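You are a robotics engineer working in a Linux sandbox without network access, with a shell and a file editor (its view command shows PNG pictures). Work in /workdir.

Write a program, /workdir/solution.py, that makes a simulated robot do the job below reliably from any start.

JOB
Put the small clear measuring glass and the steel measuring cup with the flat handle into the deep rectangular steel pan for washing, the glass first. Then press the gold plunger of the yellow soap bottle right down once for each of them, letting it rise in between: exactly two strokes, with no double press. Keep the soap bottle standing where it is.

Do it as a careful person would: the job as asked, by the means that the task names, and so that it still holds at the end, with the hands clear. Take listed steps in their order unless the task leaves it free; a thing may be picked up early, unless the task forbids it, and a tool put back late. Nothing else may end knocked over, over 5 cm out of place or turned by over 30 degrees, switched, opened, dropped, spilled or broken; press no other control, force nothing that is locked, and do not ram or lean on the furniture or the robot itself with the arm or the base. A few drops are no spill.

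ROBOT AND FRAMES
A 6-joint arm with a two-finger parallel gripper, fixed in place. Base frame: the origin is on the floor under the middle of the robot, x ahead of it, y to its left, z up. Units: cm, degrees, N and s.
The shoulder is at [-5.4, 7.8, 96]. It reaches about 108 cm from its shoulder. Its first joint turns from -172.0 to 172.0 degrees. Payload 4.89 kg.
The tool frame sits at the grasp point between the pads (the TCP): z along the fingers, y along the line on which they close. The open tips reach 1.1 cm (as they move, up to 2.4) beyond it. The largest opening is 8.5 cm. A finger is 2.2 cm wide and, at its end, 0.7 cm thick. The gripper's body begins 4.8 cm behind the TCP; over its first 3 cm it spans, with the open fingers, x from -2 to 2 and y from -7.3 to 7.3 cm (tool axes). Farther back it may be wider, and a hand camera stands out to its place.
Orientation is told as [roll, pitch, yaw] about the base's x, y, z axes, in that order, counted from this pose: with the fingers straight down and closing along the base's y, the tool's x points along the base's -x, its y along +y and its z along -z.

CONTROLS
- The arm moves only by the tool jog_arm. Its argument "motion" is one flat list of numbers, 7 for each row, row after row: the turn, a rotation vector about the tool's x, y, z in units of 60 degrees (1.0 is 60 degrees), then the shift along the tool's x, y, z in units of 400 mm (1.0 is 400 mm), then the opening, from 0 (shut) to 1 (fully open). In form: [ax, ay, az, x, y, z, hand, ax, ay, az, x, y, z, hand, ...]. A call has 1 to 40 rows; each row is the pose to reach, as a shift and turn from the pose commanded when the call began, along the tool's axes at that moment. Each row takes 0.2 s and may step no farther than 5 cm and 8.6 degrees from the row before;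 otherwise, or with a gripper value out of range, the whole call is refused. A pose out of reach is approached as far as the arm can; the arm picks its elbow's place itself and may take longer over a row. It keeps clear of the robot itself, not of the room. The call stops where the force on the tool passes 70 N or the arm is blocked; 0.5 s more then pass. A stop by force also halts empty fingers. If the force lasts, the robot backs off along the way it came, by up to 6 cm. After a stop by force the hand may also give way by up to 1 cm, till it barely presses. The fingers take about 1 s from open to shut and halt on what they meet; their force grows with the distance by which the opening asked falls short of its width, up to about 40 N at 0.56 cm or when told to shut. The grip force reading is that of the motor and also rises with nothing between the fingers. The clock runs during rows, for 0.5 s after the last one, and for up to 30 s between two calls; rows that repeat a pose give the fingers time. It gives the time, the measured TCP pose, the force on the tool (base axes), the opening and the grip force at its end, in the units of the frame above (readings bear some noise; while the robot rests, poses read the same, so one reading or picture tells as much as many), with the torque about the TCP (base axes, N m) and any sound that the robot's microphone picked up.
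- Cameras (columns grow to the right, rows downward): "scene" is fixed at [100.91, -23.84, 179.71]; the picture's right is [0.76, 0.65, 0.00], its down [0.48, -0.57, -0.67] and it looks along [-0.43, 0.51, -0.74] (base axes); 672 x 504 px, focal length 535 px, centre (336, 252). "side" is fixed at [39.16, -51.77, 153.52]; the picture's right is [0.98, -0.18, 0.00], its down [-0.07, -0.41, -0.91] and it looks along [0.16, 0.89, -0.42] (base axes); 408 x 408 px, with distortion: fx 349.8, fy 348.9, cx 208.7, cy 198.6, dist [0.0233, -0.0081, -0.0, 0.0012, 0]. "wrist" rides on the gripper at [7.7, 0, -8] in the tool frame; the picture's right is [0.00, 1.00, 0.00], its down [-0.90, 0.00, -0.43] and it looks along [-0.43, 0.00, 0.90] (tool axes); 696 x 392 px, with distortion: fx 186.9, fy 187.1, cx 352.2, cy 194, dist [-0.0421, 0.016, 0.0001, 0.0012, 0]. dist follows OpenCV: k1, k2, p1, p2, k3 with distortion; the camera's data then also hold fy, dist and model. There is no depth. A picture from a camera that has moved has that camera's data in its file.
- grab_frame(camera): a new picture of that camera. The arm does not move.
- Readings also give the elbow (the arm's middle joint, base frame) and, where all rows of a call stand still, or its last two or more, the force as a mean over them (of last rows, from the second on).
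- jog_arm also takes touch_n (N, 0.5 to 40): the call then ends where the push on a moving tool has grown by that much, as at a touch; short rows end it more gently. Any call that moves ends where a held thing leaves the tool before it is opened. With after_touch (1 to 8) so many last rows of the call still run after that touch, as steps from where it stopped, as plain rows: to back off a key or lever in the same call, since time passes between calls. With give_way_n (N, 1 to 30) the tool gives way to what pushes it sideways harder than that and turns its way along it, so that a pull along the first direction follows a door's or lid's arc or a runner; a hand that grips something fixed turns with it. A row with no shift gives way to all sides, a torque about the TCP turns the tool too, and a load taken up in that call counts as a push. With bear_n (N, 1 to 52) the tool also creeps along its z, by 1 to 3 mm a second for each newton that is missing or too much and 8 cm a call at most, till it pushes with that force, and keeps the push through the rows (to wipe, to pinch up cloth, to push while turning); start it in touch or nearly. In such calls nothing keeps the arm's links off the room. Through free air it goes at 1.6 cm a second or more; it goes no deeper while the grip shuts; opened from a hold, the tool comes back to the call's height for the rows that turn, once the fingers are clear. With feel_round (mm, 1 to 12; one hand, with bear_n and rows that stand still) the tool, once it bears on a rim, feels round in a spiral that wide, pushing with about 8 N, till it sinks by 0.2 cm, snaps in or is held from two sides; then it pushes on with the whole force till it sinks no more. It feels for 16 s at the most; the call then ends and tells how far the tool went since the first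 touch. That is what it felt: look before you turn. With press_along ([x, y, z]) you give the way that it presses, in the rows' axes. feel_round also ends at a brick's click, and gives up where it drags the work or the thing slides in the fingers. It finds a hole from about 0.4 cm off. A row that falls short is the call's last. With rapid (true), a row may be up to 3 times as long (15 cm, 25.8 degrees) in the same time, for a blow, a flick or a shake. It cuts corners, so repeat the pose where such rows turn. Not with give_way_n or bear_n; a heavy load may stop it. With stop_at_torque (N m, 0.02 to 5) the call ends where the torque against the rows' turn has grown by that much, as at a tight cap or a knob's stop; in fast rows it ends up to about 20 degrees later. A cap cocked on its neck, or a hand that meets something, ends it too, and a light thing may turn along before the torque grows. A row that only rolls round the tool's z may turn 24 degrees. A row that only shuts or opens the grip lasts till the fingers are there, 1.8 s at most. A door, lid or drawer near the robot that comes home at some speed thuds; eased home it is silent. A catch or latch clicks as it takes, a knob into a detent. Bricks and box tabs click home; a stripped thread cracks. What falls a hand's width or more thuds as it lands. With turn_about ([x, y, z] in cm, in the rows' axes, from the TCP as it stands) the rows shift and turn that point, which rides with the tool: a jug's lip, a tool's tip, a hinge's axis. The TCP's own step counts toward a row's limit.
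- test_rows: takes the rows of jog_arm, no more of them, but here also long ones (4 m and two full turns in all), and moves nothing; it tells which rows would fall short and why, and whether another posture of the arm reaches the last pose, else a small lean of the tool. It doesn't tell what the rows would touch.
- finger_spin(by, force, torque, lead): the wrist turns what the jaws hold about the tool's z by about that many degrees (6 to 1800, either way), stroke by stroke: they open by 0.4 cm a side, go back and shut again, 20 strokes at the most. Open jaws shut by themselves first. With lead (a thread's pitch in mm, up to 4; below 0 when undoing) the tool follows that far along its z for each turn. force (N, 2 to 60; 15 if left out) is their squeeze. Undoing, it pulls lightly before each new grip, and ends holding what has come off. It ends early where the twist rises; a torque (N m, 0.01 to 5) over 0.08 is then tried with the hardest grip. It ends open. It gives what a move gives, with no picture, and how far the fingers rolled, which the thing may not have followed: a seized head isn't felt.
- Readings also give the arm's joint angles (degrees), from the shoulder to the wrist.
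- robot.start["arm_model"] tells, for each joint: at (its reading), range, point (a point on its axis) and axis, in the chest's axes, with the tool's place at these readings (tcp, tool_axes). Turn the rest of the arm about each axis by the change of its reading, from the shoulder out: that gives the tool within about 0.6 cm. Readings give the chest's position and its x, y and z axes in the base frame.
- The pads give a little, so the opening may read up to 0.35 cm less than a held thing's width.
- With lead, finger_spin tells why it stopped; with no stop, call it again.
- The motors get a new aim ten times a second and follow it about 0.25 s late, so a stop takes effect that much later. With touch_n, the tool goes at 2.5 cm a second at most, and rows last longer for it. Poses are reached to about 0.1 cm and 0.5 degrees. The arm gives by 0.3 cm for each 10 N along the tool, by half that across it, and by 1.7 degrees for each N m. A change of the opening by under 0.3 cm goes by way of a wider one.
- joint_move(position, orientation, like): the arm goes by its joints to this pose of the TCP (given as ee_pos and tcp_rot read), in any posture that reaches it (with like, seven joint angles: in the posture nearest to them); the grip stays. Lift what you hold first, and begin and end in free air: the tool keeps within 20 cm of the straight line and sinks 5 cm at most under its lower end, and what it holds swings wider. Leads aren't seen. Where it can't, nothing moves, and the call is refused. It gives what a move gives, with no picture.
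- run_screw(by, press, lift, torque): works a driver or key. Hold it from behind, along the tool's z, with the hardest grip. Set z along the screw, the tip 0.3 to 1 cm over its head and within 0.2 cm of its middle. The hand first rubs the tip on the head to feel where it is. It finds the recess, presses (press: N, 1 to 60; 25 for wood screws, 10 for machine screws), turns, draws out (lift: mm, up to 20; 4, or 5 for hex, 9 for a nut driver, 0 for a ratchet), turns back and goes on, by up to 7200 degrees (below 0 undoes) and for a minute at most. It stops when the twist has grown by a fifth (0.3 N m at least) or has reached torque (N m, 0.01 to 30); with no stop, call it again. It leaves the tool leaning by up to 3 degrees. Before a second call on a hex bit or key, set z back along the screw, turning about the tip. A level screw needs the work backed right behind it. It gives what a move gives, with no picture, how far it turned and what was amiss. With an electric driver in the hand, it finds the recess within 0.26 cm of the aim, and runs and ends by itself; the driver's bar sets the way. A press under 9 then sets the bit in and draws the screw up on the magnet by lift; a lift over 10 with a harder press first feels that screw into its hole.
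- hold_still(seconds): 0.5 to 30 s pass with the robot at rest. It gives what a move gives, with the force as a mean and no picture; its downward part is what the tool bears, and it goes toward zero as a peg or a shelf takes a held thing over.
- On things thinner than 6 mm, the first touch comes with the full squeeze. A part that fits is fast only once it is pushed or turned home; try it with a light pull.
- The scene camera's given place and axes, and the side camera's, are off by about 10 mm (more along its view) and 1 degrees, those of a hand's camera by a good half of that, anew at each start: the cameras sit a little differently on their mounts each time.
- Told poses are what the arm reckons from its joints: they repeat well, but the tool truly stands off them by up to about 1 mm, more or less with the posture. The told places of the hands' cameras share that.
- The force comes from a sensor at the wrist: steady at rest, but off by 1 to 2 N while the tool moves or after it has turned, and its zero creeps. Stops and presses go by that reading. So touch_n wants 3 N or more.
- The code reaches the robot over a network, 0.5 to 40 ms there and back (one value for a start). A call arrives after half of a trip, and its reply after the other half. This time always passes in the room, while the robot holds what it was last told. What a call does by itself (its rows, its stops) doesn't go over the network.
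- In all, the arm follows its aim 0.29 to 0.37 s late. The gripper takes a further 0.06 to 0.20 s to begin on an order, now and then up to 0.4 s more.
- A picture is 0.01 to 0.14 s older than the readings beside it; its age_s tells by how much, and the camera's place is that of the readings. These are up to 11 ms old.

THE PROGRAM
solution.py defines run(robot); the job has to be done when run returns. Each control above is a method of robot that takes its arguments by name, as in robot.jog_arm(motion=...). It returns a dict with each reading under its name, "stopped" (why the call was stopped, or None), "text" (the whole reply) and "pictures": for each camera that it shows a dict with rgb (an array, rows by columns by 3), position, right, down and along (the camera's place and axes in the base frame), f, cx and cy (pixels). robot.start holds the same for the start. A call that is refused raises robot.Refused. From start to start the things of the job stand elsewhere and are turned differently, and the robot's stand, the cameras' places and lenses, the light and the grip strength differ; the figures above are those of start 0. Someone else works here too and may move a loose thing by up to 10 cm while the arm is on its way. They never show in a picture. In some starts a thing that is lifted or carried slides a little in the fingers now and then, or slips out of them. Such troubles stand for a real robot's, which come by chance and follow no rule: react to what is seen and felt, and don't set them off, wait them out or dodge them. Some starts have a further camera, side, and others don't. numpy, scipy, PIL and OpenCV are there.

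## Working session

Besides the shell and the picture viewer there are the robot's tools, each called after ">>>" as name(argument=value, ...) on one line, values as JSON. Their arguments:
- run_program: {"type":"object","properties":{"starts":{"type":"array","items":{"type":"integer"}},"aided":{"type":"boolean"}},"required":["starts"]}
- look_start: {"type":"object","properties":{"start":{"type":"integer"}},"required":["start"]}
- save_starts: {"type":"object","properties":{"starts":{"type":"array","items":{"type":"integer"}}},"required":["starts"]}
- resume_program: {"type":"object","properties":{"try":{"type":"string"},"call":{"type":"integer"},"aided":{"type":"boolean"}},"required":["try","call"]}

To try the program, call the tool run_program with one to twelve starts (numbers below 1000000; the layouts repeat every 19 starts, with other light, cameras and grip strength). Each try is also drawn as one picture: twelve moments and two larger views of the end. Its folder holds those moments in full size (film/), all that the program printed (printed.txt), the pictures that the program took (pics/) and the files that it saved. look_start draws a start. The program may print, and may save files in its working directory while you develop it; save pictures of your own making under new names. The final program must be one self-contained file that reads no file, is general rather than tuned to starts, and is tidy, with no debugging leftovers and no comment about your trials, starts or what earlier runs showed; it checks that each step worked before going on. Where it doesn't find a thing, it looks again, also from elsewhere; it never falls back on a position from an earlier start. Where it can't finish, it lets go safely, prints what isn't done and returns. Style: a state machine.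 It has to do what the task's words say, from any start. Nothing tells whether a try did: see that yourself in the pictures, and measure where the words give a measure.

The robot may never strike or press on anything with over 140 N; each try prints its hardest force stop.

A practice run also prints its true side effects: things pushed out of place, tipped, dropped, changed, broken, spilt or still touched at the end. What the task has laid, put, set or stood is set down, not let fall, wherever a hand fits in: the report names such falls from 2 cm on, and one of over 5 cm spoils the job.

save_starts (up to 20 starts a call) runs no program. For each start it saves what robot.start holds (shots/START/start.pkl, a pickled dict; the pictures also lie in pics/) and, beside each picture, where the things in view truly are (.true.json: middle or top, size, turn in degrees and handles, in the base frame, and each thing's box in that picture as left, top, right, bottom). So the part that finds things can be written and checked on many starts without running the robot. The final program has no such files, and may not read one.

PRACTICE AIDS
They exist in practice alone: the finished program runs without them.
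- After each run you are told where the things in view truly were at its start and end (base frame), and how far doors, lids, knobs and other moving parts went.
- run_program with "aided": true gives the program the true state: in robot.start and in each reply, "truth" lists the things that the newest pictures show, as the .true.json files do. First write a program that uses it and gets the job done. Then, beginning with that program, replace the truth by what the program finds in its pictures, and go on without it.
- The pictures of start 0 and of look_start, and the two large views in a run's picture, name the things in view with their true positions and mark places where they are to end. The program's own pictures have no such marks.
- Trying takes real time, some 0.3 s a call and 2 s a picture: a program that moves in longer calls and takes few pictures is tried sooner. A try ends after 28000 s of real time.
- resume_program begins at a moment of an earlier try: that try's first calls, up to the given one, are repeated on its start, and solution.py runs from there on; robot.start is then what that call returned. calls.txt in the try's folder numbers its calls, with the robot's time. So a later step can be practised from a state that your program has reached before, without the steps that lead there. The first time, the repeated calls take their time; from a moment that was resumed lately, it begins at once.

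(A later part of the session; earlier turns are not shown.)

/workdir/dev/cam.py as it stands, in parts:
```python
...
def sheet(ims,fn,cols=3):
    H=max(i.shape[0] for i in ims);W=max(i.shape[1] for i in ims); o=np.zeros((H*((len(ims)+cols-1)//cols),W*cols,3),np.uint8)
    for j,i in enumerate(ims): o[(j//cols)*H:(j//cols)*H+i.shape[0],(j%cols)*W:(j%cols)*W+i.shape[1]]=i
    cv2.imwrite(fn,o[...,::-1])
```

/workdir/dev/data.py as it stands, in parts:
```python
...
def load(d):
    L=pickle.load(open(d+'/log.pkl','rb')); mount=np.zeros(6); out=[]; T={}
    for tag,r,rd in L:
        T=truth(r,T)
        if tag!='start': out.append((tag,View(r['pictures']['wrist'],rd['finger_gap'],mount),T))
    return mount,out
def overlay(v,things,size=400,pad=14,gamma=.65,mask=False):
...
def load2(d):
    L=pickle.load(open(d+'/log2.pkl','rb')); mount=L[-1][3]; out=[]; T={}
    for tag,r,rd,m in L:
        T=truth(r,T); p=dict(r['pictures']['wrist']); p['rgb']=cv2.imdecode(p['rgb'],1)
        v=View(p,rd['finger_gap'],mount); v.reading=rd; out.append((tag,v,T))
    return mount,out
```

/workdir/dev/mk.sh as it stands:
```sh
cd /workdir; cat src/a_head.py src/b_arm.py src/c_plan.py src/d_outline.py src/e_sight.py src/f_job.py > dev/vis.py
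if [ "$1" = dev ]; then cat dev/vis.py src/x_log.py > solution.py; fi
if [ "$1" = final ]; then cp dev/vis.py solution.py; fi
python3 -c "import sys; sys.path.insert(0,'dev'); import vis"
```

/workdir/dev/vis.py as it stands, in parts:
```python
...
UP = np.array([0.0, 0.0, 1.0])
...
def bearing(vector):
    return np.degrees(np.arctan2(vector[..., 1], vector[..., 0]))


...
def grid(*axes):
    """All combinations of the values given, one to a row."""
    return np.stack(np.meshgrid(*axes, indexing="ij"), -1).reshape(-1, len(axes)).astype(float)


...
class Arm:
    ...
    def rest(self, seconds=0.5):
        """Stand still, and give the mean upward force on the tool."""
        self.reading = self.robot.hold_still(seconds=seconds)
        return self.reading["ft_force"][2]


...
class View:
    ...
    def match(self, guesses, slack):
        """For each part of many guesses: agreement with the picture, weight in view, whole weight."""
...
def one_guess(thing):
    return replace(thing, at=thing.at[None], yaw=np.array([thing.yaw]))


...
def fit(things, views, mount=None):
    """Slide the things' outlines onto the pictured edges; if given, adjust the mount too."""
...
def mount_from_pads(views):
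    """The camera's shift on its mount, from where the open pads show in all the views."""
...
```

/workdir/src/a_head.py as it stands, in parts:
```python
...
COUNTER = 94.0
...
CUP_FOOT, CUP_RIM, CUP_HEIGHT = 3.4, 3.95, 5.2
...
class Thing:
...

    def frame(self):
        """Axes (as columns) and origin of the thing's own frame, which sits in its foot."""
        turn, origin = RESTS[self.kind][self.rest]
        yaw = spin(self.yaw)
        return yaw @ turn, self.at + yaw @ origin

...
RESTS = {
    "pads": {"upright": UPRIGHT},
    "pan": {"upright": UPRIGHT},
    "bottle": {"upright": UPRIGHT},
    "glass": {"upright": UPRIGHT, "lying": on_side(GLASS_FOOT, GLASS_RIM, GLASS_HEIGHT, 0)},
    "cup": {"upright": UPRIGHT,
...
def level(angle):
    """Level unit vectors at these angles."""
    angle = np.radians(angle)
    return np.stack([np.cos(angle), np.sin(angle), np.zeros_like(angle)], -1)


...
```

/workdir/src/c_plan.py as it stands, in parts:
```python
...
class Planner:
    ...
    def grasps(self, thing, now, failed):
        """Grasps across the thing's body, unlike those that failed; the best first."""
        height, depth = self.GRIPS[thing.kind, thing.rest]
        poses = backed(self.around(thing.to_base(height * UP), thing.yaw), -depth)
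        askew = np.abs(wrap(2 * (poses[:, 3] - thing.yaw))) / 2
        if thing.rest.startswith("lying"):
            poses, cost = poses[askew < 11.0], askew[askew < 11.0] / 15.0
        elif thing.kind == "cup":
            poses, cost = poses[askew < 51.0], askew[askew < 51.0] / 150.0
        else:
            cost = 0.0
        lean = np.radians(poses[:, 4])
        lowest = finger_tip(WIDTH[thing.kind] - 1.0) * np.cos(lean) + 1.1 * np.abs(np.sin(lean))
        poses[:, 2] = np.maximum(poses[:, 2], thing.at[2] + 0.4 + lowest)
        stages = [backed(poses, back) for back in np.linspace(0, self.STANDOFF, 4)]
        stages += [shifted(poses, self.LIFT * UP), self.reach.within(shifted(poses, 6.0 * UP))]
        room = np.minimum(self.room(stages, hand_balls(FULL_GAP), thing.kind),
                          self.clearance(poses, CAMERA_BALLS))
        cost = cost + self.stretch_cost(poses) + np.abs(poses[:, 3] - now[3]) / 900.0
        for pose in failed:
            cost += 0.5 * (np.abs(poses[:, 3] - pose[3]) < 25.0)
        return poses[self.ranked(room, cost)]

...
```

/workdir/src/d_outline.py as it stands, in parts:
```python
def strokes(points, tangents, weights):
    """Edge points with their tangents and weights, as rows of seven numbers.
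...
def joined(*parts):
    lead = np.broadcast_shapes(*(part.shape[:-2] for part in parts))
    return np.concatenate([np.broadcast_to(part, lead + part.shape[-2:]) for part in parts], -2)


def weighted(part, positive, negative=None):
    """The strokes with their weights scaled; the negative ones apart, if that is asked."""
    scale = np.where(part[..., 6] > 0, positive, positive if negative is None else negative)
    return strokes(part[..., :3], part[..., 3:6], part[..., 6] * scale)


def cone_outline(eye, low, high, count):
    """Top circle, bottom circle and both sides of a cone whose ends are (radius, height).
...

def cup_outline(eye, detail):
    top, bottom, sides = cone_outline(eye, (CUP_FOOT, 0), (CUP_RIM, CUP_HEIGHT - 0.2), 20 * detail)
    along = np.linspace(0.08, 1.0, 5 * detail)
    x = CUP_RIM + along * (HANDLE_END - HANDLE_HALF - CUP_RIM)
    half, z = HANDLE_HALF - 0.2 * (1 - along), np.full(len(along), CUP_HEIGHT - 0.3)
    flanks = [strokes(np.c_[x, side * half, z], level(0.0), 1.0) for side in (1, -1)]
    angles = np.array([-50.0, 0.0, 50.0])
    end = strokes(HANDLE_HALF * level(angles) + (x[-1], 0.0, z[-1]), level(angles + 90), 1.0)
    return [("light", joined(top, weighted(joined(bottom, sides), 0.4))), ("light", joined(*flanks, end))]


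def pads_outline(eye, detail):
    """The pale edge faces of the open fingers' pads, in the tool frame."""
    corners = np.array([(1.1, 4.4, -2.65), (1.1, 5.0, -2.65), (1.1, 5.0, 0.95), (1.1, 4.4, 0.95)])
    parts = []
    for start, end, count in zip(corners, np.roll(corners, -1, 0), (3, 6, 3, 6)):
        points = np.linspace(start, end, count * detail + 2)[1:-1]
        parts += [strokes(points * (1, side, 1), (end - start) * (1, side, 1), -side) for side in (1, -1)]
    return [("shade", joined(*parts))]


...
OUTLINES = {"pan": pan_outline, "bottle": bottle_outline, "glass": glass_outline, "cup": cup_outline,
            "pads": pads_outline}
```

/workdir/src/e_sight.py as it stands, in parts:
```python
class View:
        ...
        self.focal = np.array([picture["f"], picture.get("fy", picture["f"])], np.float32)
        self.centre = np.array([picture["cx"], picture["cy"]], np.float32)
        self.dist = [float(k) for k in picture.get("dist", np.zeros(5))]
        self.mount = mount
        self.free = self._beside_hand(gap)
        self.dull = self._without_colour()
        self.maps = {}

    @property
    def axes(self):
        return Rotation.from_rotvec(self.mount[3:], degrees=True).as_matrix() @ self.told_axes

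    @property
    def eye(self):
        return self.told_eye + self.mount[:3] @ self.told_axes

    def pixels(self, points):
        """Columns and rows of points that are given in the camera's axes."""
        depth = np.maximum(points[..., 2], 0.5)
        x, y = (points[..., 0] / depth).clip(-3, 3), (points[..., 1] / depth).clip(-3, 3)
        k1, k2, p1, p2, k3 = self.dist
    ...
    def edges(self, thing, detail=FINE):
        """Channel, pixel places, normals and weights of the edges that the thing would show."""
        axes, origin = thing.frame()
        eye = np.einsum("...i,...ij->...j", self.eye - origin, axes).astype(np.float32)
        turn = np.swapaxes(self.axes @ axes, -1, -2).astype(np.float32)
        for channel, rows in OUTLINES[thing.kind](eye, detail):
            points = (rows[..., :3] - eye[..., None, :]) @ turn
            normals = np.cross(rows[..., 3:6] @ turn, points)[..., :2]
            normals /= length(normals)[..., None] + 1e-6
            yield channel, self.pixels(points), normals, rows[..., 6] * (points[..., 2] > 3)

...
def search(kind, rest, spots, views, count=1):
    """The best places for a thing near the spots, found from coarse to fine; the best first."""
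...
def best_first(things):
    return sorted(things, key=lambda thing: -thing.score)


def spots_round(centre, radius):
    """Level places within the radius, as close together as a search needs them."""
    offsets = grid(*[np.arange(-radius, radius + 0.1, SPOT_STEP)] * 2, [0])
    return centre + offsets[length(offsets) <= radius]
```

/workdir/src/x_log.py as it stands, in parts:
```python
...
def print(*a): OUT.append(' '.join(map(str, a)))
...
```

>>> run_program(starts=[38,41,43,44])

```text
start 38: the program ran to its end; ended at 220 s after 99 calls; force stops 0; side effects: none; picture: runs/011_start38/film.png
truly, at the start (base frame, cm): measuring glass middle [81.5, 3.9, 98.2], turned -167.0 degrees; steel pan middle [58.2, 50.7, 99.0], turned -45.0 degrees; measuring cup middle [71.5, 25.7, 96.6], turned -38.0 degrees; soap pump middle [69.1, 47.2, 110.8], slid to -0.0 (shut 0.0, open 1.2)
truly, at the end (base frame, cm): measuring glass middle [57.4, 58.1, 98.6], turned -137.0 degrees; steel pan middle [58.2, 50.7, 99.0], turned -45.0 degrees; measuring cup middle [58.2, 48.4, 97.0], turned 47.0 degrees; soap pump middle [69.1, 47.2, 110.8], slid to -0.0 (shut 0.0, open 1.2); soap bottle middle [69.9, 47.5, 101.3], turned -45.0 degrees; butter dish middle [98.7, 59.2, 96.8], turned -45.0 degrees; front right hob knob middle [99.5, 38.5, 95.6], turned to 0.0 degrees (shut 0.0, open 240.0); front left hob knob middle [105.3, 44.0, 95.6], turned to 0.0 degrees (shut 0.0, open 240.0)
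truly, parts that move: soap pump slides from 0 (shut) to 12 (open) mm: -0 at the start, -0 to 12 on the way, -0 at the end; front right hob knob turns from 0 (shut) to 240 (open) degrees: 0 at the start, 0 to 0 on the way, 0 at the end; front left hob knob turns from 0 (shut) to 240 (open) degrees: 0 at the start, 0 to 0 on the way, 0 at the end
Setback in carry: stopped in row 10: the held thing left the tool; the commanded pose is now the measured one
Done.

start 41: the program ran to its end; ended at 182 s after 82 calls; force stops 0; side effects: none; picture: runs/011_start41/film.png
truly, at the start (base frame, cm): measuring glass middle [99.2, 8.2, 98.2], turned -110.0 degrees; steel pan middle [53.9, 46.8, 99.0], turned -45.0 degrees; measuring cup middle [78.9, 27.1, 96.6], turned -4.0 degrees; soap pump middle [64.8, 43.4, 110.8], slid to -0.0 (shut 0.0, open 1.2)
truly, at the end (base frame, cm): measuring glass middle [52.8, 54.2, 98.6], turned -20.0 degrees; steel pan middle [53.9, 46.8, 99.0], turned -45.0 degrees; measuring cup middle [49.6, 48.8, 97.0], turned 0.0 degrees; soap pump middle [64.8, 43.4, 110.8], slid to -0.0 (shut 0.0, open 1.2); soap bottle middle [65.5, 43.6, 101.3], turned -45.0 degrees
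truly, parts that move: soap pump slides from 0 (shut) to 12 (open) mm: -0 at the start, -0 to 12 on the way, -0 at the end; front right hob knob turns from 0 (shut) to 240 (open) degrees: 0 at the start, 0 to 0 on the way, 0 at the end; front left hob knob turns from 0 (shut) to 240 (open) degrees: 0 at the start, 0 to 0 on the way, 0 at the end; utensil drawer slides from 0 (shut) to 340 (open) mm: 0 at the start, 0 to 0 on the way, 0 at the end; kitchen scale tare button slides from 0 (shut) to 2 (open) mm: -0 at the start, -0 to -0 on the way, -0 at the end
Done.

start 43: the program ran to its end; ended at 182 s after 84 calls; force stops 0; side effects: none; picture: runs/011_start43/film.png
truly, at the start (base frame, cm): measuring glass middle [96.7, 23.6, 98.2], turned -31.0 degrees; steel pan middle [64.9, 51.1, 99.0], turned -45.0 degrees; measuring cup middle [86.3, 32.9, 96.6], turned 45.0 degrees; soap pump middle [75.8, 47.6, 110.8], slid to -0.0 (shut 0.0, open 1.2)
truly, at the end (base frame, cm): measuring glass middle [64.0, 58.5, 98.6], turned 48.0 degrees; steel pan middle [64.9, 51.1, 99.0], turned -45.0 degrees; measuring cup middle [65.9, 46.2, 97.0], turned -63.0 degrees; soap pump middle [75.8, 47.6, 110.8], slid to -0.0 (shut 0.0, open 1.2); soap bottle middle [76.5, 47.9, 101.3], turned -45.0 degrees; front right hob knob middle [103.1, 42.0, 95.6], turned to 0.0 degrees (shut 0.0, open 240.0); butter dish middle [102.2, 62.8, 96.8], turned -45.0 degrees; front left hob knob middle [108.8, 47.6, 95.6], turned to 0.0 degrees (shut 0.0, open 240.0)
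truly, parts that move: soap pump slides from 0 (shut) to 12 (open) mm: -0 at the start, -0 to 12 on the way, -0 at the end; front right hob knob turns from 0 (shut) to 240 (open) degrees: 0 at the start, 0 to 0 on the way, 0 at the end; front left hob knob turns from 0 (shut) to 240 (open) degrees: 0 at the start, 0 to 0 on the way, 0 at the end; rear left hob knob turns from 0 (shut) to 240 (open) degrees: 0 at the start, 0 to 0 on the way, 0 at the end
Done.

start 44: the program ran to its end; ended at 179 s after 80 calls; force stops 0; side effects: none; picture: runs/011_start44/film.png
truly, at the start (base frame, cm): measuring glass middle [88.2, 2.3, 98.2], turned 20.0 degrees; steel pan middle [44.0, 51.1, 99.0], turned -45.0 degrees; measuring cup middle [64.1, 33.9, 96.6], turned 30.0 degrees; soap pump middle [54.9, 47.6, 110.8], slid to -0.0 (shut 0.0, open 1.2)
truly, at the end (base frame, cm): measuring glass middle [41.0, 58.6, 98.6], turned 50.0 degrees; steel pan middle [44.0, 51.1, 99.0], turned -45.0 degrees; measuring cup middle [42.4, 46.0, 97.0], turned -70.0 degrees; soap pump middle [54.9, 47.6, 110.8], slid to -0.0 (shut 0.0, open 1.2); soap bottle middle [55.7, 47.9, 101.3], turned -45.0 degrees; butter dish middle [91.6, 59.2, 96.8], turned -45.0 degrees
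truly, parts that move: soap pump slides from 0 (shut) to 12 (open) mm: -0 at the start, -0 to 12 on the way, -0 at the end; front right hob knob turns from 0 (shut) to 240 (open) degrees: 0 at the start, 0 to 0 on the way, 0 at the end; front left hob knob turns from 0 (shut) to 240 (open) degrees: 0 at the start, 0 to 0 on the way, 0 at the end; kitchen scale tare button slides from 0 (shut) to 2 (open) mm: -0 at the start, -0 to -0 on the way, -0 at the end; utensil drawer slides from 0 (shut) to 340 (open) mm: 0 at the start, 0 to 0 on the way, 0 at the end
Done.
```

View /workdir/runs/011_start38/film.png

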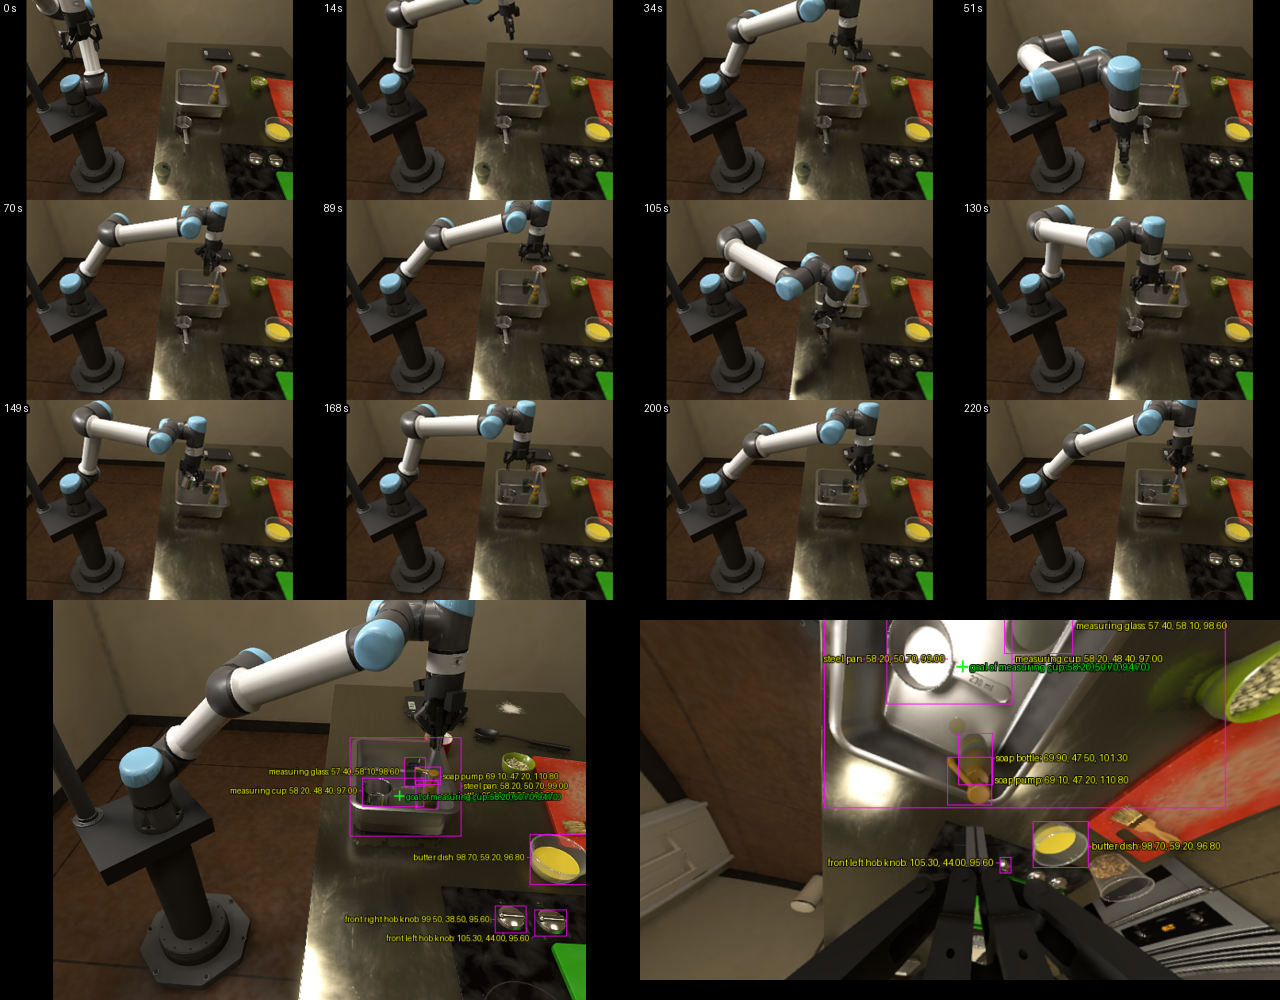

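```bash
cd /workdir && cp solution.py dev/fallback1.py; ls runs/011_start38 runs/011_start38/pics | head -60; cat runs/011_start38/calls.txt | cut -c1-160 | sed -n 20,60p
```

```text
runs/011_start38:
calls.txt
film
film.png
pics
printed.txt
solution.py

runs/011_start38/pics:
000_scene.json
000_scene.png
000_side.json
000_side.png
000_wrist.json
000_wrist.png
002_wrist.json
002_wrist.png
005_wrist.json
005_wrist.png
007_wrist.json
007_wrist.png
010_wrist.json
010_wrist.png
013_wrist.json
013_wrist.png
016_wrist.json
016_wrist.png
019_wrist.json
019_wrist.png
022_wrist.json
022_wrist.png
025_wrist.json
025_wrist.png
027_wrist.json
027_wrist.png
030_wrist.json
030_wrist.png
036_wrist.json
036_wrist.png
043_wrist.json
043_wrist.png
046_wrist.json
046_wrist.png
048_wrist.json
048_wrist.png
051_wrist.json
051_wrist.png
054_wrist.json
054_wrist.png
056_wrist.json
056_wrist.png
065_wrist.json
065_wrist.png
068_wrist.json
068_wrist.png
070_wrist.json
070_wrist.png
073_wrist.json
073_wrist.png
079_wrist.json
20 54.0 s grab_frame
21 58.0 s jog_arm
22 58.1 s grab_frame
23 61.6 s jog_arm
24 62.8 s jog_arm
25 69.9 s jog_arm
26 71.2 s jog_arm
27 71.2 s grab_frame
28 77.7 s jog_arm
29 80.3 s jog_arm
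30 82.0 s jog_arm
31 84.0 s jog_arm
32 84.1 s grab_frame
33 89.2 s jog_arm
34 89.2 s grab_frame
35 93.3 s jog_arm
36 93.3 s grab_frame
37 98.6 s jog_arm
38 98.6 s grab_frame
39 104.9 s jog_arm
40 105.0 s grab_frame
41 108.9 s jog_arm
42 108.9 s grab_frame
43 111.6 s jog_arm
44 112.9 s jog_arm
45 115.3 s jog_arm
46 119.0 s jog_arm
47 120.6 s jog_arm
48 125.1 s jog_arm
49 125.1 s grab_frame
50 130.4 s jog_arm
51 130.4 s grab_frame
52 133.5 s jog_arm
53 133.5 s grab_frame
54 137.5 s jog_arm
55 137.5 s grab_frame
56 140.6 s jog_arm
57 141.8 s jog_arm
58 149.3 s jog_arm
59 151.9 s jog_arm
60 152.0 s grab_frame
```

```bash
cd /workdir && cat dev/data.py dev/v.py; ls dev; for s in 1 15 4; do echo == $s; grep -n -A60 SABOTAGE runs/010_start$s/out.txt | cut -c1-150 | grep -v '^--' | head -0; done; grep -n 'Setback\|SABOT' runs/010_start*/out.txt | cut -c1-170
```

```text
import pickle,glob,sys,numpy as np
sys.path.insert(0,'/workdir/dev')
import vis as S
from vis import *
from cam import sheet
def truth(r,old=None):
    o=dict(old or {})
    for t in r['truth']:
        n=t['name']; c=np.array(t['centre'],float)
        if n=='steel pan': k=Thing('pan',np.r_[c[:2],COUNTER],t['yaw'])
        elif n=='measuring glass': k=Thing('glass',np.r_[c[:2],t['foot_top_z'][0]],0.,'upright',t['tilt'])
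        elif n=='measuring cup': k=Thing('cup',np.r_[c[:2],t['foot_top_z'][0]]-4.35*level(t['yaw']),t['yaw'],'upright',t['tilt'])
        elif n=='soap pump': k=Thing('bottle',np.r_[t['handles'][0][:2],COUNTER+PAN_FLOOR])
        else: continue
        o[k.kind]=k
    return o
def load(d):
    L=pickle.load(open(d+'/log.pkl','rb')); mount=np.zeros(6); out=[]; T={}
    for tag,r,rd in L:
        T=truth(r,T)
        if tag!='start': out.append((tag,View(r['pictures']['wrist'],rd['finger_gap'],mount),T))
    return mount,out
def overlay(v,things,size=400,pad=14,gamma=.65,mask=False):
    E=[e[1:] for t in things for e in v.edges(t,3)]; a=np.vstack([e[0] for e in E]); H,W=v.rgb.shape[:2]
    box=np.clip(np.r_[a.min(0)-pad,a.max(0)+pad].astype(int),0,[W,H,W,H])
    if mask or box[2]-box[0]<5 or box[3]-box[1]<5: box=np.array([0,0,W,H])
    im=v.rgb*(0.6+0.4*v.free[...,None]) if mask else v.rgb
    im=im[box[1]:box[3],box[0]:box[2]]; k=size/max(im.shape[:2])
    im=cv2.resize((255*(im/255.)**gamma).astype(np.uint8),None,fx=k,fy=k,interpolation=cv2.INTER_CUBIC)
    for p,n,w in E:
        for q,ww in zip(p,w):
            if ww: cv2.circle(im,tuple(np.round((q-box[:2]+.5)*k-.5).astype(int).tolist()),1,(255,0,0) if ww>0 else (0,255,255),-1)
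    return im
def load2(d):
    L=pickle.load(open(d+'/log2.pkl','rb')); mount=L[-1][3]; out=[]; T={}
    for tag,r,rd,m in L:
        T=truth(r,T); p=dict(r['pictures']['wrist']); p['rgb']=cv2.imdecode(p['rgb'],1)
        v=View(p,rd['finger_gap'],mount); v.reading=rd; out.append((tag,v,T))
    return mount,out
from data import *
# usage: v.py run:idx[:kind] ...
ims=[]; C={}
for a in sys.argv[1:]:
    d,i,*k=a.split(':'); d=glob.glob('runs/*'+d)[-1]
    if d not in C: C[d]=load2(d)[1]
    for j in i.split(','):
        tag,v,T=C[d][int(j)]; im=(255*(v.rgb/255.)**.7).astype(np.uint8)
        for kk in k:
            for ch,p,n,w in v.edges(T[kk]):
                for q,ww in zip(p,w):
                    if ww: cv2.circle(im,tuple(np.round(q).astype(int).tolist()),0,(255,0,0),-1)
        cv2.putText(im,f'{d[5:]} {j} {tag}',(4,14),0,.5,(255,255,0)); ims.append(im)
sheet(ims,'pics/a.png',2)
base.py
brief.sh
cam.py
data.py
fallback1.py
hold.py
kin.py
m1.py
mk.sh
plan_all.py
show.py
t1.py
t2.py
t3.py
t4.py
t5.py
t6.py
t7.py
t8.py
t9.py
tune.py
v.py
vis.py
== 1
== 15
== 4
runs/010_start1/out.txt:26:SABOTAGE glass tilt
runs/010_start1/out.txt:28:Setback in carry: the glass has slipped out
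runs/010_start1/out.txt:59:Setback in approach: there is no clear way to take the glass
runs/010_start1/out.txt:70:Setback in approach: the glass is not where it was
runs/010_start15/out.txt:18:SABOTAGE glass tilt
runs/010_start15/out.txt:20:Setback in carry: the glass has slipped out
runs/010_start15/out.txt:54:Setback in grip: the cup is not where it was
runs/010_start15/out.txt:65:Setback in grip: the cup is not where it was
runs/010_start15/out.txt:79:Setback in grip: the cup is not where it was
runs/010_start15/out.txt:120:SABOTAGE cup tilt
runs/010_start15/out.txt:122:Setback in carry: the cup has slipped out
runs/010_start15/out.txt:137:Setback in grip: the cup is not where it was
runs/010_start15/out.txt:148:Setback in grip: the cup is not where it was
runs/010_start15/out.txt:159:Setback in grip: the cup is not where it was
runs/010_start15/out.txt:173:Setback in grip: the cup is not where it was
runs/010_start15/out.txt:187:Setback in grip: the cup is not where it was
runs/010_start15/out.txt:201:Setback in grip: the cup is not where it was
runs/010_start15/out.txt:215:Setback in grip: the cup is not where it was
runs/010_start15/out.txt:226:Setback in grip: the cup is not where it was
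runs/010_start15/out.txt:240:Setback in grip: the cup is not where it was
runs/010_start2/out.txt:18:SABOTAGE glass tilt
runs/010_start2/out.txt:20:Setback in carry: the glass has slipped out
runs/010_start2/out.txt:54:SABOTAGE cup tilt
runs/010_start2/out.txt:56:Setback in carry: the cup has slipped out
runs/010_start2/out.txt:71:Setback in grip: the cup is not where it was
runs/010_start4/out.txt:26:SABOTAGE glass tilt
runs/010_start4/out.txt:33:Setback in lower: the glass has slipped out
runs/010_start4/out.txt:67:SABOTAGE cup tilt
runs/010_start4/out.txt:69:Setback in carry: the cup has slipped out
runs/010_start4/out.txt:120:Setback in grip: the cup is not where it was
runs/010_start4/out.txt:205:Setback in grip: the fingers did not close across the cup
runs/010_start4/out.txt:273:Setback in grip: the fingers did not close across the cup
runs/010_start4/out.txt:282:Setback in approach: there is no clear way to take the cup
runs/010_start4/out.txt:368:Setback in grip: the cup is not where it was
runs/010_start4/out.txt:421:Setback in approach: there is no clear way to take the cup
runs/010_start4/out.txt:453:Setback in grip: the fingers did not close across the cup
runs/010_start4/out.txt:494:Setback in grip: the cup is not where it was
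runs/010_start4/out.txt:521:Setback in approach: the hand fell short of its aim
runs/010_start4/out.txt:523:Setback in recover: the hand fell short of its aim
runs/010_start4/out.txt:525:Setback in recover: the hand fell short of its aim
runs/010_start4/out.txt:527:Setback in recover: the hand fell short of its aim
runs/010_start4/out.txt:529:Setback in give_up: the hand fell short of its aim
```

```bash
cd /workdir && sed -n 24,72p runs/010_start4/out.txt | cut -c1-150; echo ....; sed -n 515,530p runs/010_start4/out.txt | cut -c1-150; echo; sed -n 24,75p runs/010_start1/out.txt | cut -c1-150
```

```text
grip 63.6 [ 96.3   3.3 106.6 180.1 -16.1] gap 8.52 pic 13
   support 1 glass 0.5
SABOTAGE glass tilt
carry 81.3 [ 98.2   3.4 104.5 180.1 -40. ] gap 5.64 pic 14
      truth glass [97.8  3.4 94. ] -> [ 57.   48.9 102.9] d 61.8 yaw -10.0 tilt 24
   support 1 pan 0.67
lower 92.4 [ 57.   51.5 113.8 270.1 -16. ] gap 5.6 pic 15
    stop 97.2 [57.01, 51.56, 104.49] [0.5, 0.0, 0.1] 4.56 stopped in row 5: the force on the tool changed by as much as was aske 
    stop 99.4 [56.97, 51.47, 101.82] [-0.3, -0.3, -0.6] 0.0 stopped in row 3: the force on the tool changed by as much as was aske 
Setback in lower: the glass has slipped out
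recover 99.4 [ 57.   51.5 101.8 269.7 -15.7] gap 0.0 pic 15
find 104.8 [ 57.   49.6 108.6 269.7 -15.7] gap 8.52 pic 15
      truth glass [ 57.   48.9 102.9] -> [59.4 49.  92.2] d 11.0 yaw -48.0 tilt 83
   support 2 pan 0.73
   search 2 glass upright [67.12 48.6 ] y-0 s0.07 err 7.73 |
   search 2 glass lying [59.57 49.26] y52 s0.51 err 0.31 |
approach 113.6 [ 57.   51.5 115.  210.2   0. ] gap 8.52 pic 17
   support 2 cup 0.41
   support 1 glass 0.31
   support 1 glass 0.31
   scored 3 glass lying [59.57 49.25] y52 s0.42 err 0.30
grip 119.1 [ 58.8  48.4 103.7 231.8 -16.3] gap 8.48 pic 18
   support 1 glass 0.23
carry 127.9 [ 60.1  49.9  99.  231.8 -15.8] gap 5.28 pic 19
      truth glass [59.4 49.  92.2] -> [ 56.9  48.7 105.7] d 13.7 yaw -19.0 tilt 83
   support 1 pan 0.71
lower 131.4 [ 57.1  49.8 110.5 259.9 -15.7] gap 5.28 pic 20
    stop 137.9 [57.15, 49.71, 96.96] [-0.3, 0.2, 0.7] 5.28 stopped in row 7: the force on the tool changed by as much as was aske 
find 142.4 [ 56.8  47.8 103.7 259.9 -15.8] gap 8.52 pic 20
      truth glass [ 56.9  48.7 105.7] -> [57.  48.6 92.2] d 13.5 yaw -19.0 tilt 83
   support 2 pan 0.71
   search 2 glass upright [56.23 47.25] y-0 s0.28 err 1.55 |
   search 2 glass lying [56.84 48.64] y79 s0.68 err 0.16 |
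next_step 151.2 [ 57.   48.9 115.3 169.8   0. ] gap 8.52 pic 22
find 151.2 [ 57.   48.9 115.3 169.8   0. ] gap 8.52 pic 22
   support 2 pan 0.54
   search 2 cup upright [77.34 21.27] y45 s0.72 err 0.19 |
approach 162.1 [ 77.4  21.2 115.  110.   -0.1] gap 8.52 pic 24
   support 1 cup 0.8
   support 1 cup 0.8
   scored 3 cup upright [77.4  21.28] y45 s0.68 err 0.14
grip 169.0 [ 77.8  21.7 103.2  44.9  -8. ] gap 8.52 pic 25
   support 1 cup 0.72
SABOTAGE cup tilt
carry 189.3 [ 77.2  21.1 105.3  44.8  70.2] gap 0.0 pic 26
Setback in carry: the cup has slipped out
recover 189.3 [ 77.2  21.1 105.3  44.8  70.2] gap 0.0 pic 26
find 194.8 [ 72.5  16.5 107.7  44.8  70.2] gap 8.52 pic 26
      truth cup [77.52 21.32 94.  ] -> [80.46 30.52 90.6 ] d 10.2 yaw 13.0 tilt 80
....
   support 2 pan 0.78
   search 2 cup upright [27.12 20.71] y185 s0.26 err 54.23 |
   search 2 cup lying l [22.19 43.82] y39 s0.61 err 59.77 |
   search 2 cup lying r [22.47 44.08] y46 s0.57 err 59.56 |
   search 2 cup upside  [31.75 28.66] y250 s0.21 err 48.74 |
approach 1054.2 [ 33.7  34.5 115.  179.7  -0.1] gap 8.52 pic 144
Setback in approach: the hand fell short of its aim
recover 1067.1 [ 21.5  41.4 115.  376.8  21.2] gap 8.52 pic 144
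Setback in recover: the hand fell short of its aim
recover 1070.4 [ 21.5  41.4 115.  376.8  21.2] gap 8.52 pic 144
Setback in recover: the hand fell short of its aim
recover 1073.7 [ 21.5  41.4 115.  376.8  21.2] gap 8.52 pic 144
Setback in recover: the hand fell short of its aim
give_up 1077.0 [ 21.5  41.4 115.  376.8  21.2] gap 8.52 pic 144
Setback in give_up: the hand fell short of its aim
report 1080.2 [ 21.5  41.4 115.  376.8  21.2] gap 8.52 pic 144

grip 67.5 [ 62.7  16.  106.8 210.    0.1] gap 8.53 pic 13
   support 1 glass 0.61
SABOTAGE glass tilt
carry 86.3 [ 62.7  16.1 104.3 209.9  45. ] gap 0.0 pic 14
Setback in carry: the glass has slipped out
recover 86.3 [ 62.7  16.1 104.3 209.9  45. ] gap 0.0 pic 14
find 91.6 [ 66.5  18.5 109.2 210.   45.1] gap 8.53 pic 14
      truth glass [62.8 16.2 94. ] -> [ 1397.3   -66.5 -6008.9] d 6247.6 yaw 48.0 tilt 170
   support 2 pan None
   search 2 glass upright [68.66 27.92] y-0 s0.20 err 1331.99 |
   search 2 glass lying [59.93 17.73] y226 s0.20 err 1340.02 |
   search 1 glass upright [68.66 27.74] y1 s0.28 err 1331.98 |
   search 1 glass lying [52.81  7.48] y86 s0.33 err 1346.52 |
survey 101.2 [ 62.8  16.1 115.  280.   -0.1] gap 8.53 pic 16
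   search 5 bottle upright [67.11 52.17] y-1 s0.83 err 0.24 |
   search 5 pan upright [55.45 55.53] y135 s0.66 err 0.17 |
   search 5 glass upright [24.55 90.66] y-1 s0.18 err 1381.72 | glass upright [51.36 77.77] y0 s0.18 err 1353.65 | glass upright [26.   88.19] y-2 s0.
   search 5 glass lying [23.37 90.22] y306 s0.39 err 1382.84 | glass lying [25.32 88.95] y319 s0.32 err 1380.75 | glass lying [21.4  92.05] y310 s0.30
   search 5 cup upright [69.43 30.8 ] y314 s0.57 err 0.18 | cup upright [47.1  85.09] y51 s0.40 err 58.54 |
find 123.1 [ 37.5  64.7 124.1 244.  -12.1] gap 8.53 pic 21
   support 2 pan None
   search 2 glass upright [24.01 90.1 ] y0 s0.17 err 1382.19 |
   search 2 glass lying [25.71 88.7 ] y320 s0.32 err 1380.35 |
   search 1 glass upright [24.15 89.94] y-0 s0.35 err 1382.03 |
   search 1 glass lying [25.59 88.84] y321 s0.35 err 1380.48 |
   support 2 pan None
   search 2 glass upright [27.35 95.97] y0 s0.11 err 1379.55 |
   search 2 glass lying [25.56 88.82] y320 s0.29 err 1380.50 |
   search 1 glass upright [39.14 89.99] y0 s0.29 err 1367.15 |
   search 1 glass lying [28.37 89.49] y215 s0.29 err 1377.78 |
   support 2 pan 0.7
   search 2 glass upright [25.81 88.43] y1 s0.23 err 1380.21 |
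   search 2 glass lying [52.95 96.23] y223 s0.39 err 1354.16 |
approach 168.6 [ 39.1  83.2 113.5 270.1 -24.4] gap 8.53 pic 27
   support 2 cup None
Setback in approach: there is no clear way to take the glass
recover 168.6 [ 39.1  83.2 113.5 270.1 -24.4] gap 8.53 pic 27
find 174.1 [ 39.1  80.3 119.9 270.1 -24.1] gap 8.53 pic 27
   support 2 pan None
   search 2 glass upright [46.54 86.42] y0 s0.34 err 1359.39 |
   search 2 glass lying [47.34 84.52] y165 s0.32 err 1358.38 |
approach 199.0 [ 51.1  85.5 111.   79.6  40. ] gap 8.53 pic 29
   support 2 cup None
   support 1 glass 0.19
   search 1 glass upright [47.33 86.31] y-0 s0.37 err 1358.59 |
   support 1 glass 0.19
Setback in approach: the glass is not where it was
recover 202.8 [ 45.8  84.4 106.3  70.3  24.2] gap 8.53 pic 30
find 207.0 [ 44.8  81.8 112.7  70.3  24.1] gap 8.53 pic 30
   support 2 pan 0.75
   search 2 glass upright [52.03 79.5 ] y-0 s0.14 err 1353.17 |
   search 2 glass lying [50.02 95.82] y324 s0.28 err 1357.03 |
```

```bash
cd /workdir && python3 - <<'E'
p='src/d_outline.py'; s=open(p).read()
s=s.replace('''def pads_outline(eye, detail):''','''def lying_cup_outline(eye, detail):
    """From above, a lying cup shows its body, and its handle only edge-on."""
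    top, bottom, sides = cone_outline(eye, (CUP_FOOT, 0), (CUP_RIM, CUP_HEIGHT - 0.2), 20 * detail)
    left, right = np.split(sides, 2, -2)
    parts = (weighted(top, 0.5), weighted(bottom, 1.5), weighted(left, 1.3), weighted(right, 1.3),
             weighted(handle_outline(detail), 0.3))
    return [("light", part) for part in parts]


def pads_outline(eye, detail):''')
s=s.replace('''def cup_outline(eye, detail):
    top, bottom, sides = cone_outline(eye, (CUP_FOOT, 0), (CUP_RIM, CUP_HEIGHT - 0.2), 20 * detail)
    along =''','''def handle_outline(detail):
    along =''')
s=s.replace('''    return [("light", joined(top, weighted(joined(bottom, sides), 0.4))), ("light", joined(*flanks, end))]
''','''    return joined(*flanks, end)


def cup_outline(eye, detail):
    top, bottom, sides = cone_outline(eye, (CUP_FOOT, 0), (CUP_RIM, CUP_HEIGHT - 0.2), 20 * detail)
    return [("light", joined(top, weighted(joined(bottom, sides), 0.4))), ("light", handle_outline(detail))]
''')
s=s.replace('''            "pads": pads_outline}''','''            "lying cup": lying_cup_outline, "pads": pads_outline}''')
open(p,'w').write(s)
p='src/e_sight.py'; s=open(p).read()
s=s.replace('''        for channel, rows in OUTLINES[thing.kind](eye, detail):''','''        outline = OUTLINES["lying cup" if thing.kind == "cup" and thing.lying else thing.kind]
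        for channel, rows in outline(eye, detail):''')
open(p,'w').write(s)
p='src/a_head.py'; s=open(p).read()
s=s.replace('''    def frame(self):''','''    @property
    def lying(self):
        return self.rest.startswith("lying")

    def frame(self):''')
open(p,'w').write(s)
p='src/c_plan.py'; s=open(p).read()
s=s.replace('if thing.rest.startswith("lying"):','if thing.lying:')
open(p,'w').write(s)
E
sh dev/mk.sh
cat > dev/t10.py <<'E'
from data import *
np.set_printoptions(suppress=True,precision=2)
ims=[]
def go(name,V,pairs):
    for pr in pairs:
        vs=[V[i][1] for i in pr]; T=V[pr[-1]][2]['cup']; c=T.at+4.35*level(T.yaw); c[2]=COUNTER
        res=best_first([search('cup',r,spots_round(c,14),vs)[0] for r in RESTS['cup']])
        print(name,pr,V[pr[0]][0],'truth',c[:2],T.yaw,T.score,'|',*[f'{t.rest[:7]} {t.at[:2]} y{t.yaw:.0f} {t.score:.2f};' for t in res])
        for v in vs: ims.append(overlay(v,res[:1],300,40))
go('10_4',load2('runs/010_start4')[1],[(26,27),(28,29)])
go('5_21',load('runs/005_start21')[1],[(24,25),(26,27),(28,29)])
go('5_25',load('runs/005_start25')[1],[(33,34),(35,36),(37,38)])
sheet(ims,'pics/a.png',4)
E
python3 dev/t10.py
```

```text
10_4 (26, 27) find truth [84.7 31.5] 13.0 80 | lying r [91.64 44.68] y138 0.39; lying l [91.27 44.23] y132 0.39; upright [80.58 32.01] y301 0.34; upside  [88.05 40.77] y249 0.33;
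10_4 (28, 29) find truth [84.7 31.5] 13.0 80 | upright [80.69 30.93] y313 0.36; lying r [80.87 30.43] y101 0.30; upside  [82.27 33.22] y284 0.30; lying l [80.72 30.3 ] y97 0.29;
5_21 (24, 25) lost truth [63.3 21.4] -66.0 85 | upright [61.34 24.93] y295 0.34; upside  [62.13 23.29] y290 0.34; lying l [61.81 25.23] y206 0.34; lying r [71.79 10.23] y124 0.22;
5_21 (26, 27) cup1 truth [63.3 21.4] -66.0 85 | lying l [61.32 25.24] y206 0.43; lying r [61.34 25.25] y206 0.39; upright [61.43 25.18] y282 0.34; upside  [62.55 25.92] y282 0.31;
5_21 (28, 29) cup3 truth [63.2 21. ] -66.0 85 | lying l [61.35 25.01] y207 0.53; lying r [61.16 24.9 ] y208 0.47; upright [61.39 24.97] y3 0.39; upside  [62.1  25.15] y0 0.29;
5_25 (33, 34) lost truth [72.5 29.3] 92.0 85 | upside  [75.27 25.97] y87 0.38; upright [73.96 26.  ] y95 0.33; lying l [73.03 25.63] y4 0.31; lying r [73.04 25.64] y3 0.24;
5_25 (35, 36) cup1 truth [72.5 29.3] 92.0 85 | upright [73.99 25.44] y92 0.37; upside  [75.2  25.78] y94 0.30; lying r [73.9  24.87] y73 0.27; lying l [81.99 33.6 ] y229 0.27;
5_25 (37, 38) cup3 truth [73.  29.6] 92.0 85 | lying r [81.81 34.82] y139 0.38; lying l [74.06 25.14] y94 0.31; upright [83.13 35.91] y272 0.29; upside  [83.29 35.12] y66 0.29;
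```

View /workdir/pics/a.png

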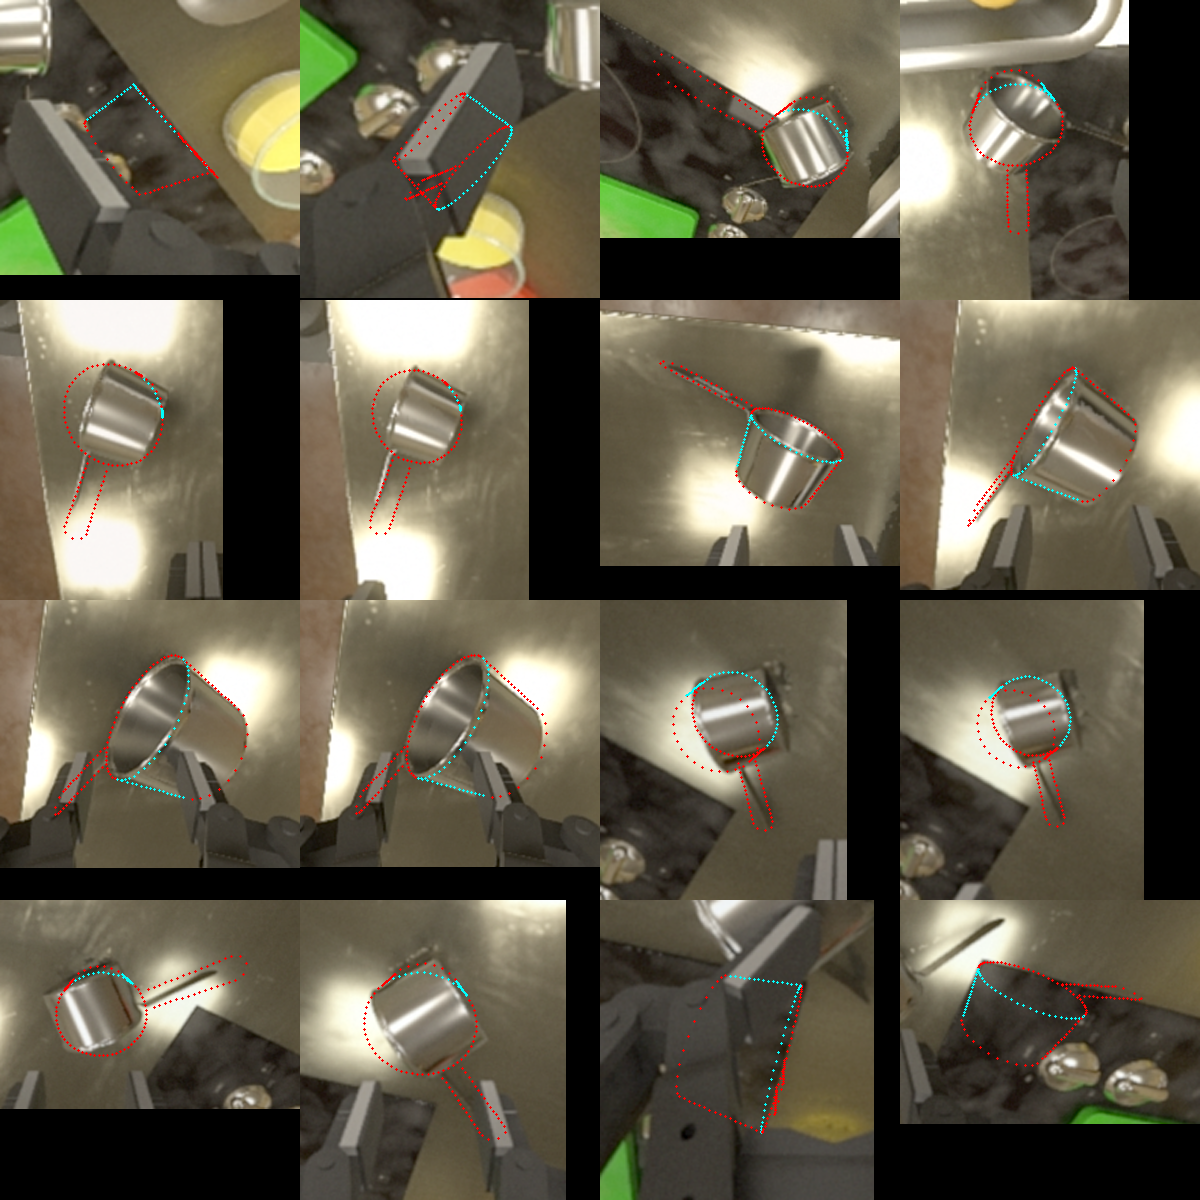

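```bash
cd /workdir && python3 - <<'E'
p='src/d_outline.py'; s=open(p).read()
old=s[s.index('def lying_cup_outline'):s.index('def pads_outline')]
s=s.replace(old,'''def lying_cup_outline(eye, detail):
    """A lying cup shows its handle only edge-on, but its wall mirrors the room in stripes."""
    top, bottom, sides = cone_outline(eye, (CUP_FOOT, 0), (CUP_RIM, CUP_HEIGHT - 0.2), 20 * detail)
    angles, heights = grid(np.linspace(-55.0, 55.0, 3 * detail), np.linspace(0.7, CUP_HEIGHT - 0.8, 3)).T
    outward, slope = level(bearing(eye)[..., None] + angles), (CUP_RIM - CUP_FOOT) / CUP_HEIGHT
    stripes = strokes((CUP_FOOT + slope * heights[:, None]) * outward + heights[:, None] * UP,
                      slope * outward + UP, W[0])
    parts = (weighted(top, W[1], W[2]), weighted(bottom, W[3]), weighted(sides, W[4]), stripes,
             weighted(handle_outline(detail), W[5]))
    return [("light", part) for part in parts]
W = [1.2, .3, .8, 1.5, .6, .3]


''')
open(p,'w').write(s)
E
sh dev/mk.sh
cat > dev/t10.py <<'E'
from data import *
np.set_printoptions(suppress=True,precision=2)
ims=[]
def cal(d):
    m,V=load(d); sv=[v for t,v,T in V[:5] if True]
    op=[v for t,v,T in V[:8]]
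    m[:]=mount_from_pads(op[:4]); T=V[5][2]; fit([T['pan'],T['bottle']],op,m); print(m,[t for t,_,_ in V[:8]]); return V
def go(name,V,pairs):
    for pr in pairs:
        vs=[V[i][1] for i in pr]; T=V[pr[-1]][2]['cup']; c=T.at+4.35*level(T.yaw); c[2]=COUNTER
        res=best_first([search('cup',r,spots_round(c,14),vs)[0] for r in RESTS['cup']])
        print(name,pr,V[pr[0]][0],'truth',c[:2],T.yaw,T.score,'|',*[f'{t.rest[:7]} {t.at[:2]} y{t.yaw:.0f} {t.score:.2f};' for t in res])
        a,s,w=sum(v.match(one_guess(res[0]),0) for v in vs)[...,0]; print('     parts',a/(s+1e-6),s/w)
        for v in vs: ims.append(overlay(v,res[:1],300,20))
go('10_4',load2('runs/010_start4')[1],[(26,27),(28,29)])
go('5_21',cal('runs/005_start21'),[(26,27),(27,28)])
go('5_25',cal('runs/005_start25'),[(35,36),(36,37)])
sheet(ims,'pics/a.png',4)
E
python3 dev/t10.py
```

```text
10_4 (26, 27) find truth [84.7 31.5] 13.0 80 | upright [80.58 32.01] y301 0.34; upside  [88.05 40.77] y249 0.33; lying r [80.69 30.74] y101 0.33; lying l [91.38 43.93] y134 0.33;
     parts [0.34 0.34] [1. 1.]
10_4 (28, 29) find truth [84.7 31.5] 13.0 80 | lying r [80.79 30.32] y99 0.39; upright [80.69 30.93] y313 0.36; lying l [80.84 30.39] y100 0.36; upside  [82.27 33.22] y284 0.30;
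     parts [0.41 0.37 0.52 0.63 0.21] [1. 1. 1. 1. 1.]
[-0.14  0.04 -0.71 -0.1   0.24  0.07] ['survey', 'survey', 'survey', 'survey', 'pan', 'pan', 'pan', 'glass1']
5_21 (26, 27) cup1 truth [63.3 21.4] -66.0 85 | lying l [61.33 25.22] y206 0.49; lying r [61.43 25.23] y209 0.43; upright [61.64 25.22] y278 0.35; upside  [62.22 25.72] y282 0.29;
     parts [0.52 0.39 0.82 0.51 0.71] [1.   1.   1.   1.   0.92]
5_21 (27, 28) cup2 truth [63.2 21.2] -66.0 86 | lying l [61.51 25.07] y202 0.46; lying r [61.5  25.05] y206 0.39; upright [61.6  25.21] y12 0.34; upside  [67.54  9.58] y150 0.26;
     parts [0.37 0.58 0.85 0.52 0.45] [1.   0.83 0.92 0.87 0.64]
[ 0.4  -0.51 -0.29  0.18  0.16  0.05] ['survey', 'survey', 'survey', 'survey', 'pan', 'pan', 'pan', 'glass1']
5_25 (35, 36) cup1 truth [72.5 29.3] 92.0 85 | upright [73.21 25.27] y95 0.46; lying l [72.71 25.32] y2 0.41; upside  [83.29 35.28] y294 0.35; lying r [72.77 25.34] y1 0.33;
     parts [0.49 0.43] [0.99 0.65]
5_25 (36, 37) cup2 truth [71.9 29.7] 88.0 73 | upside  [83.27 35.24] y294 0.47; lying l [81.5 33.3] y232 0.42; upright [80.97 31.32] y291 0.30; lying r [84.73 36.36] y239 0.28;
     parts [0.6  0.39] [0.36 0.51]
```

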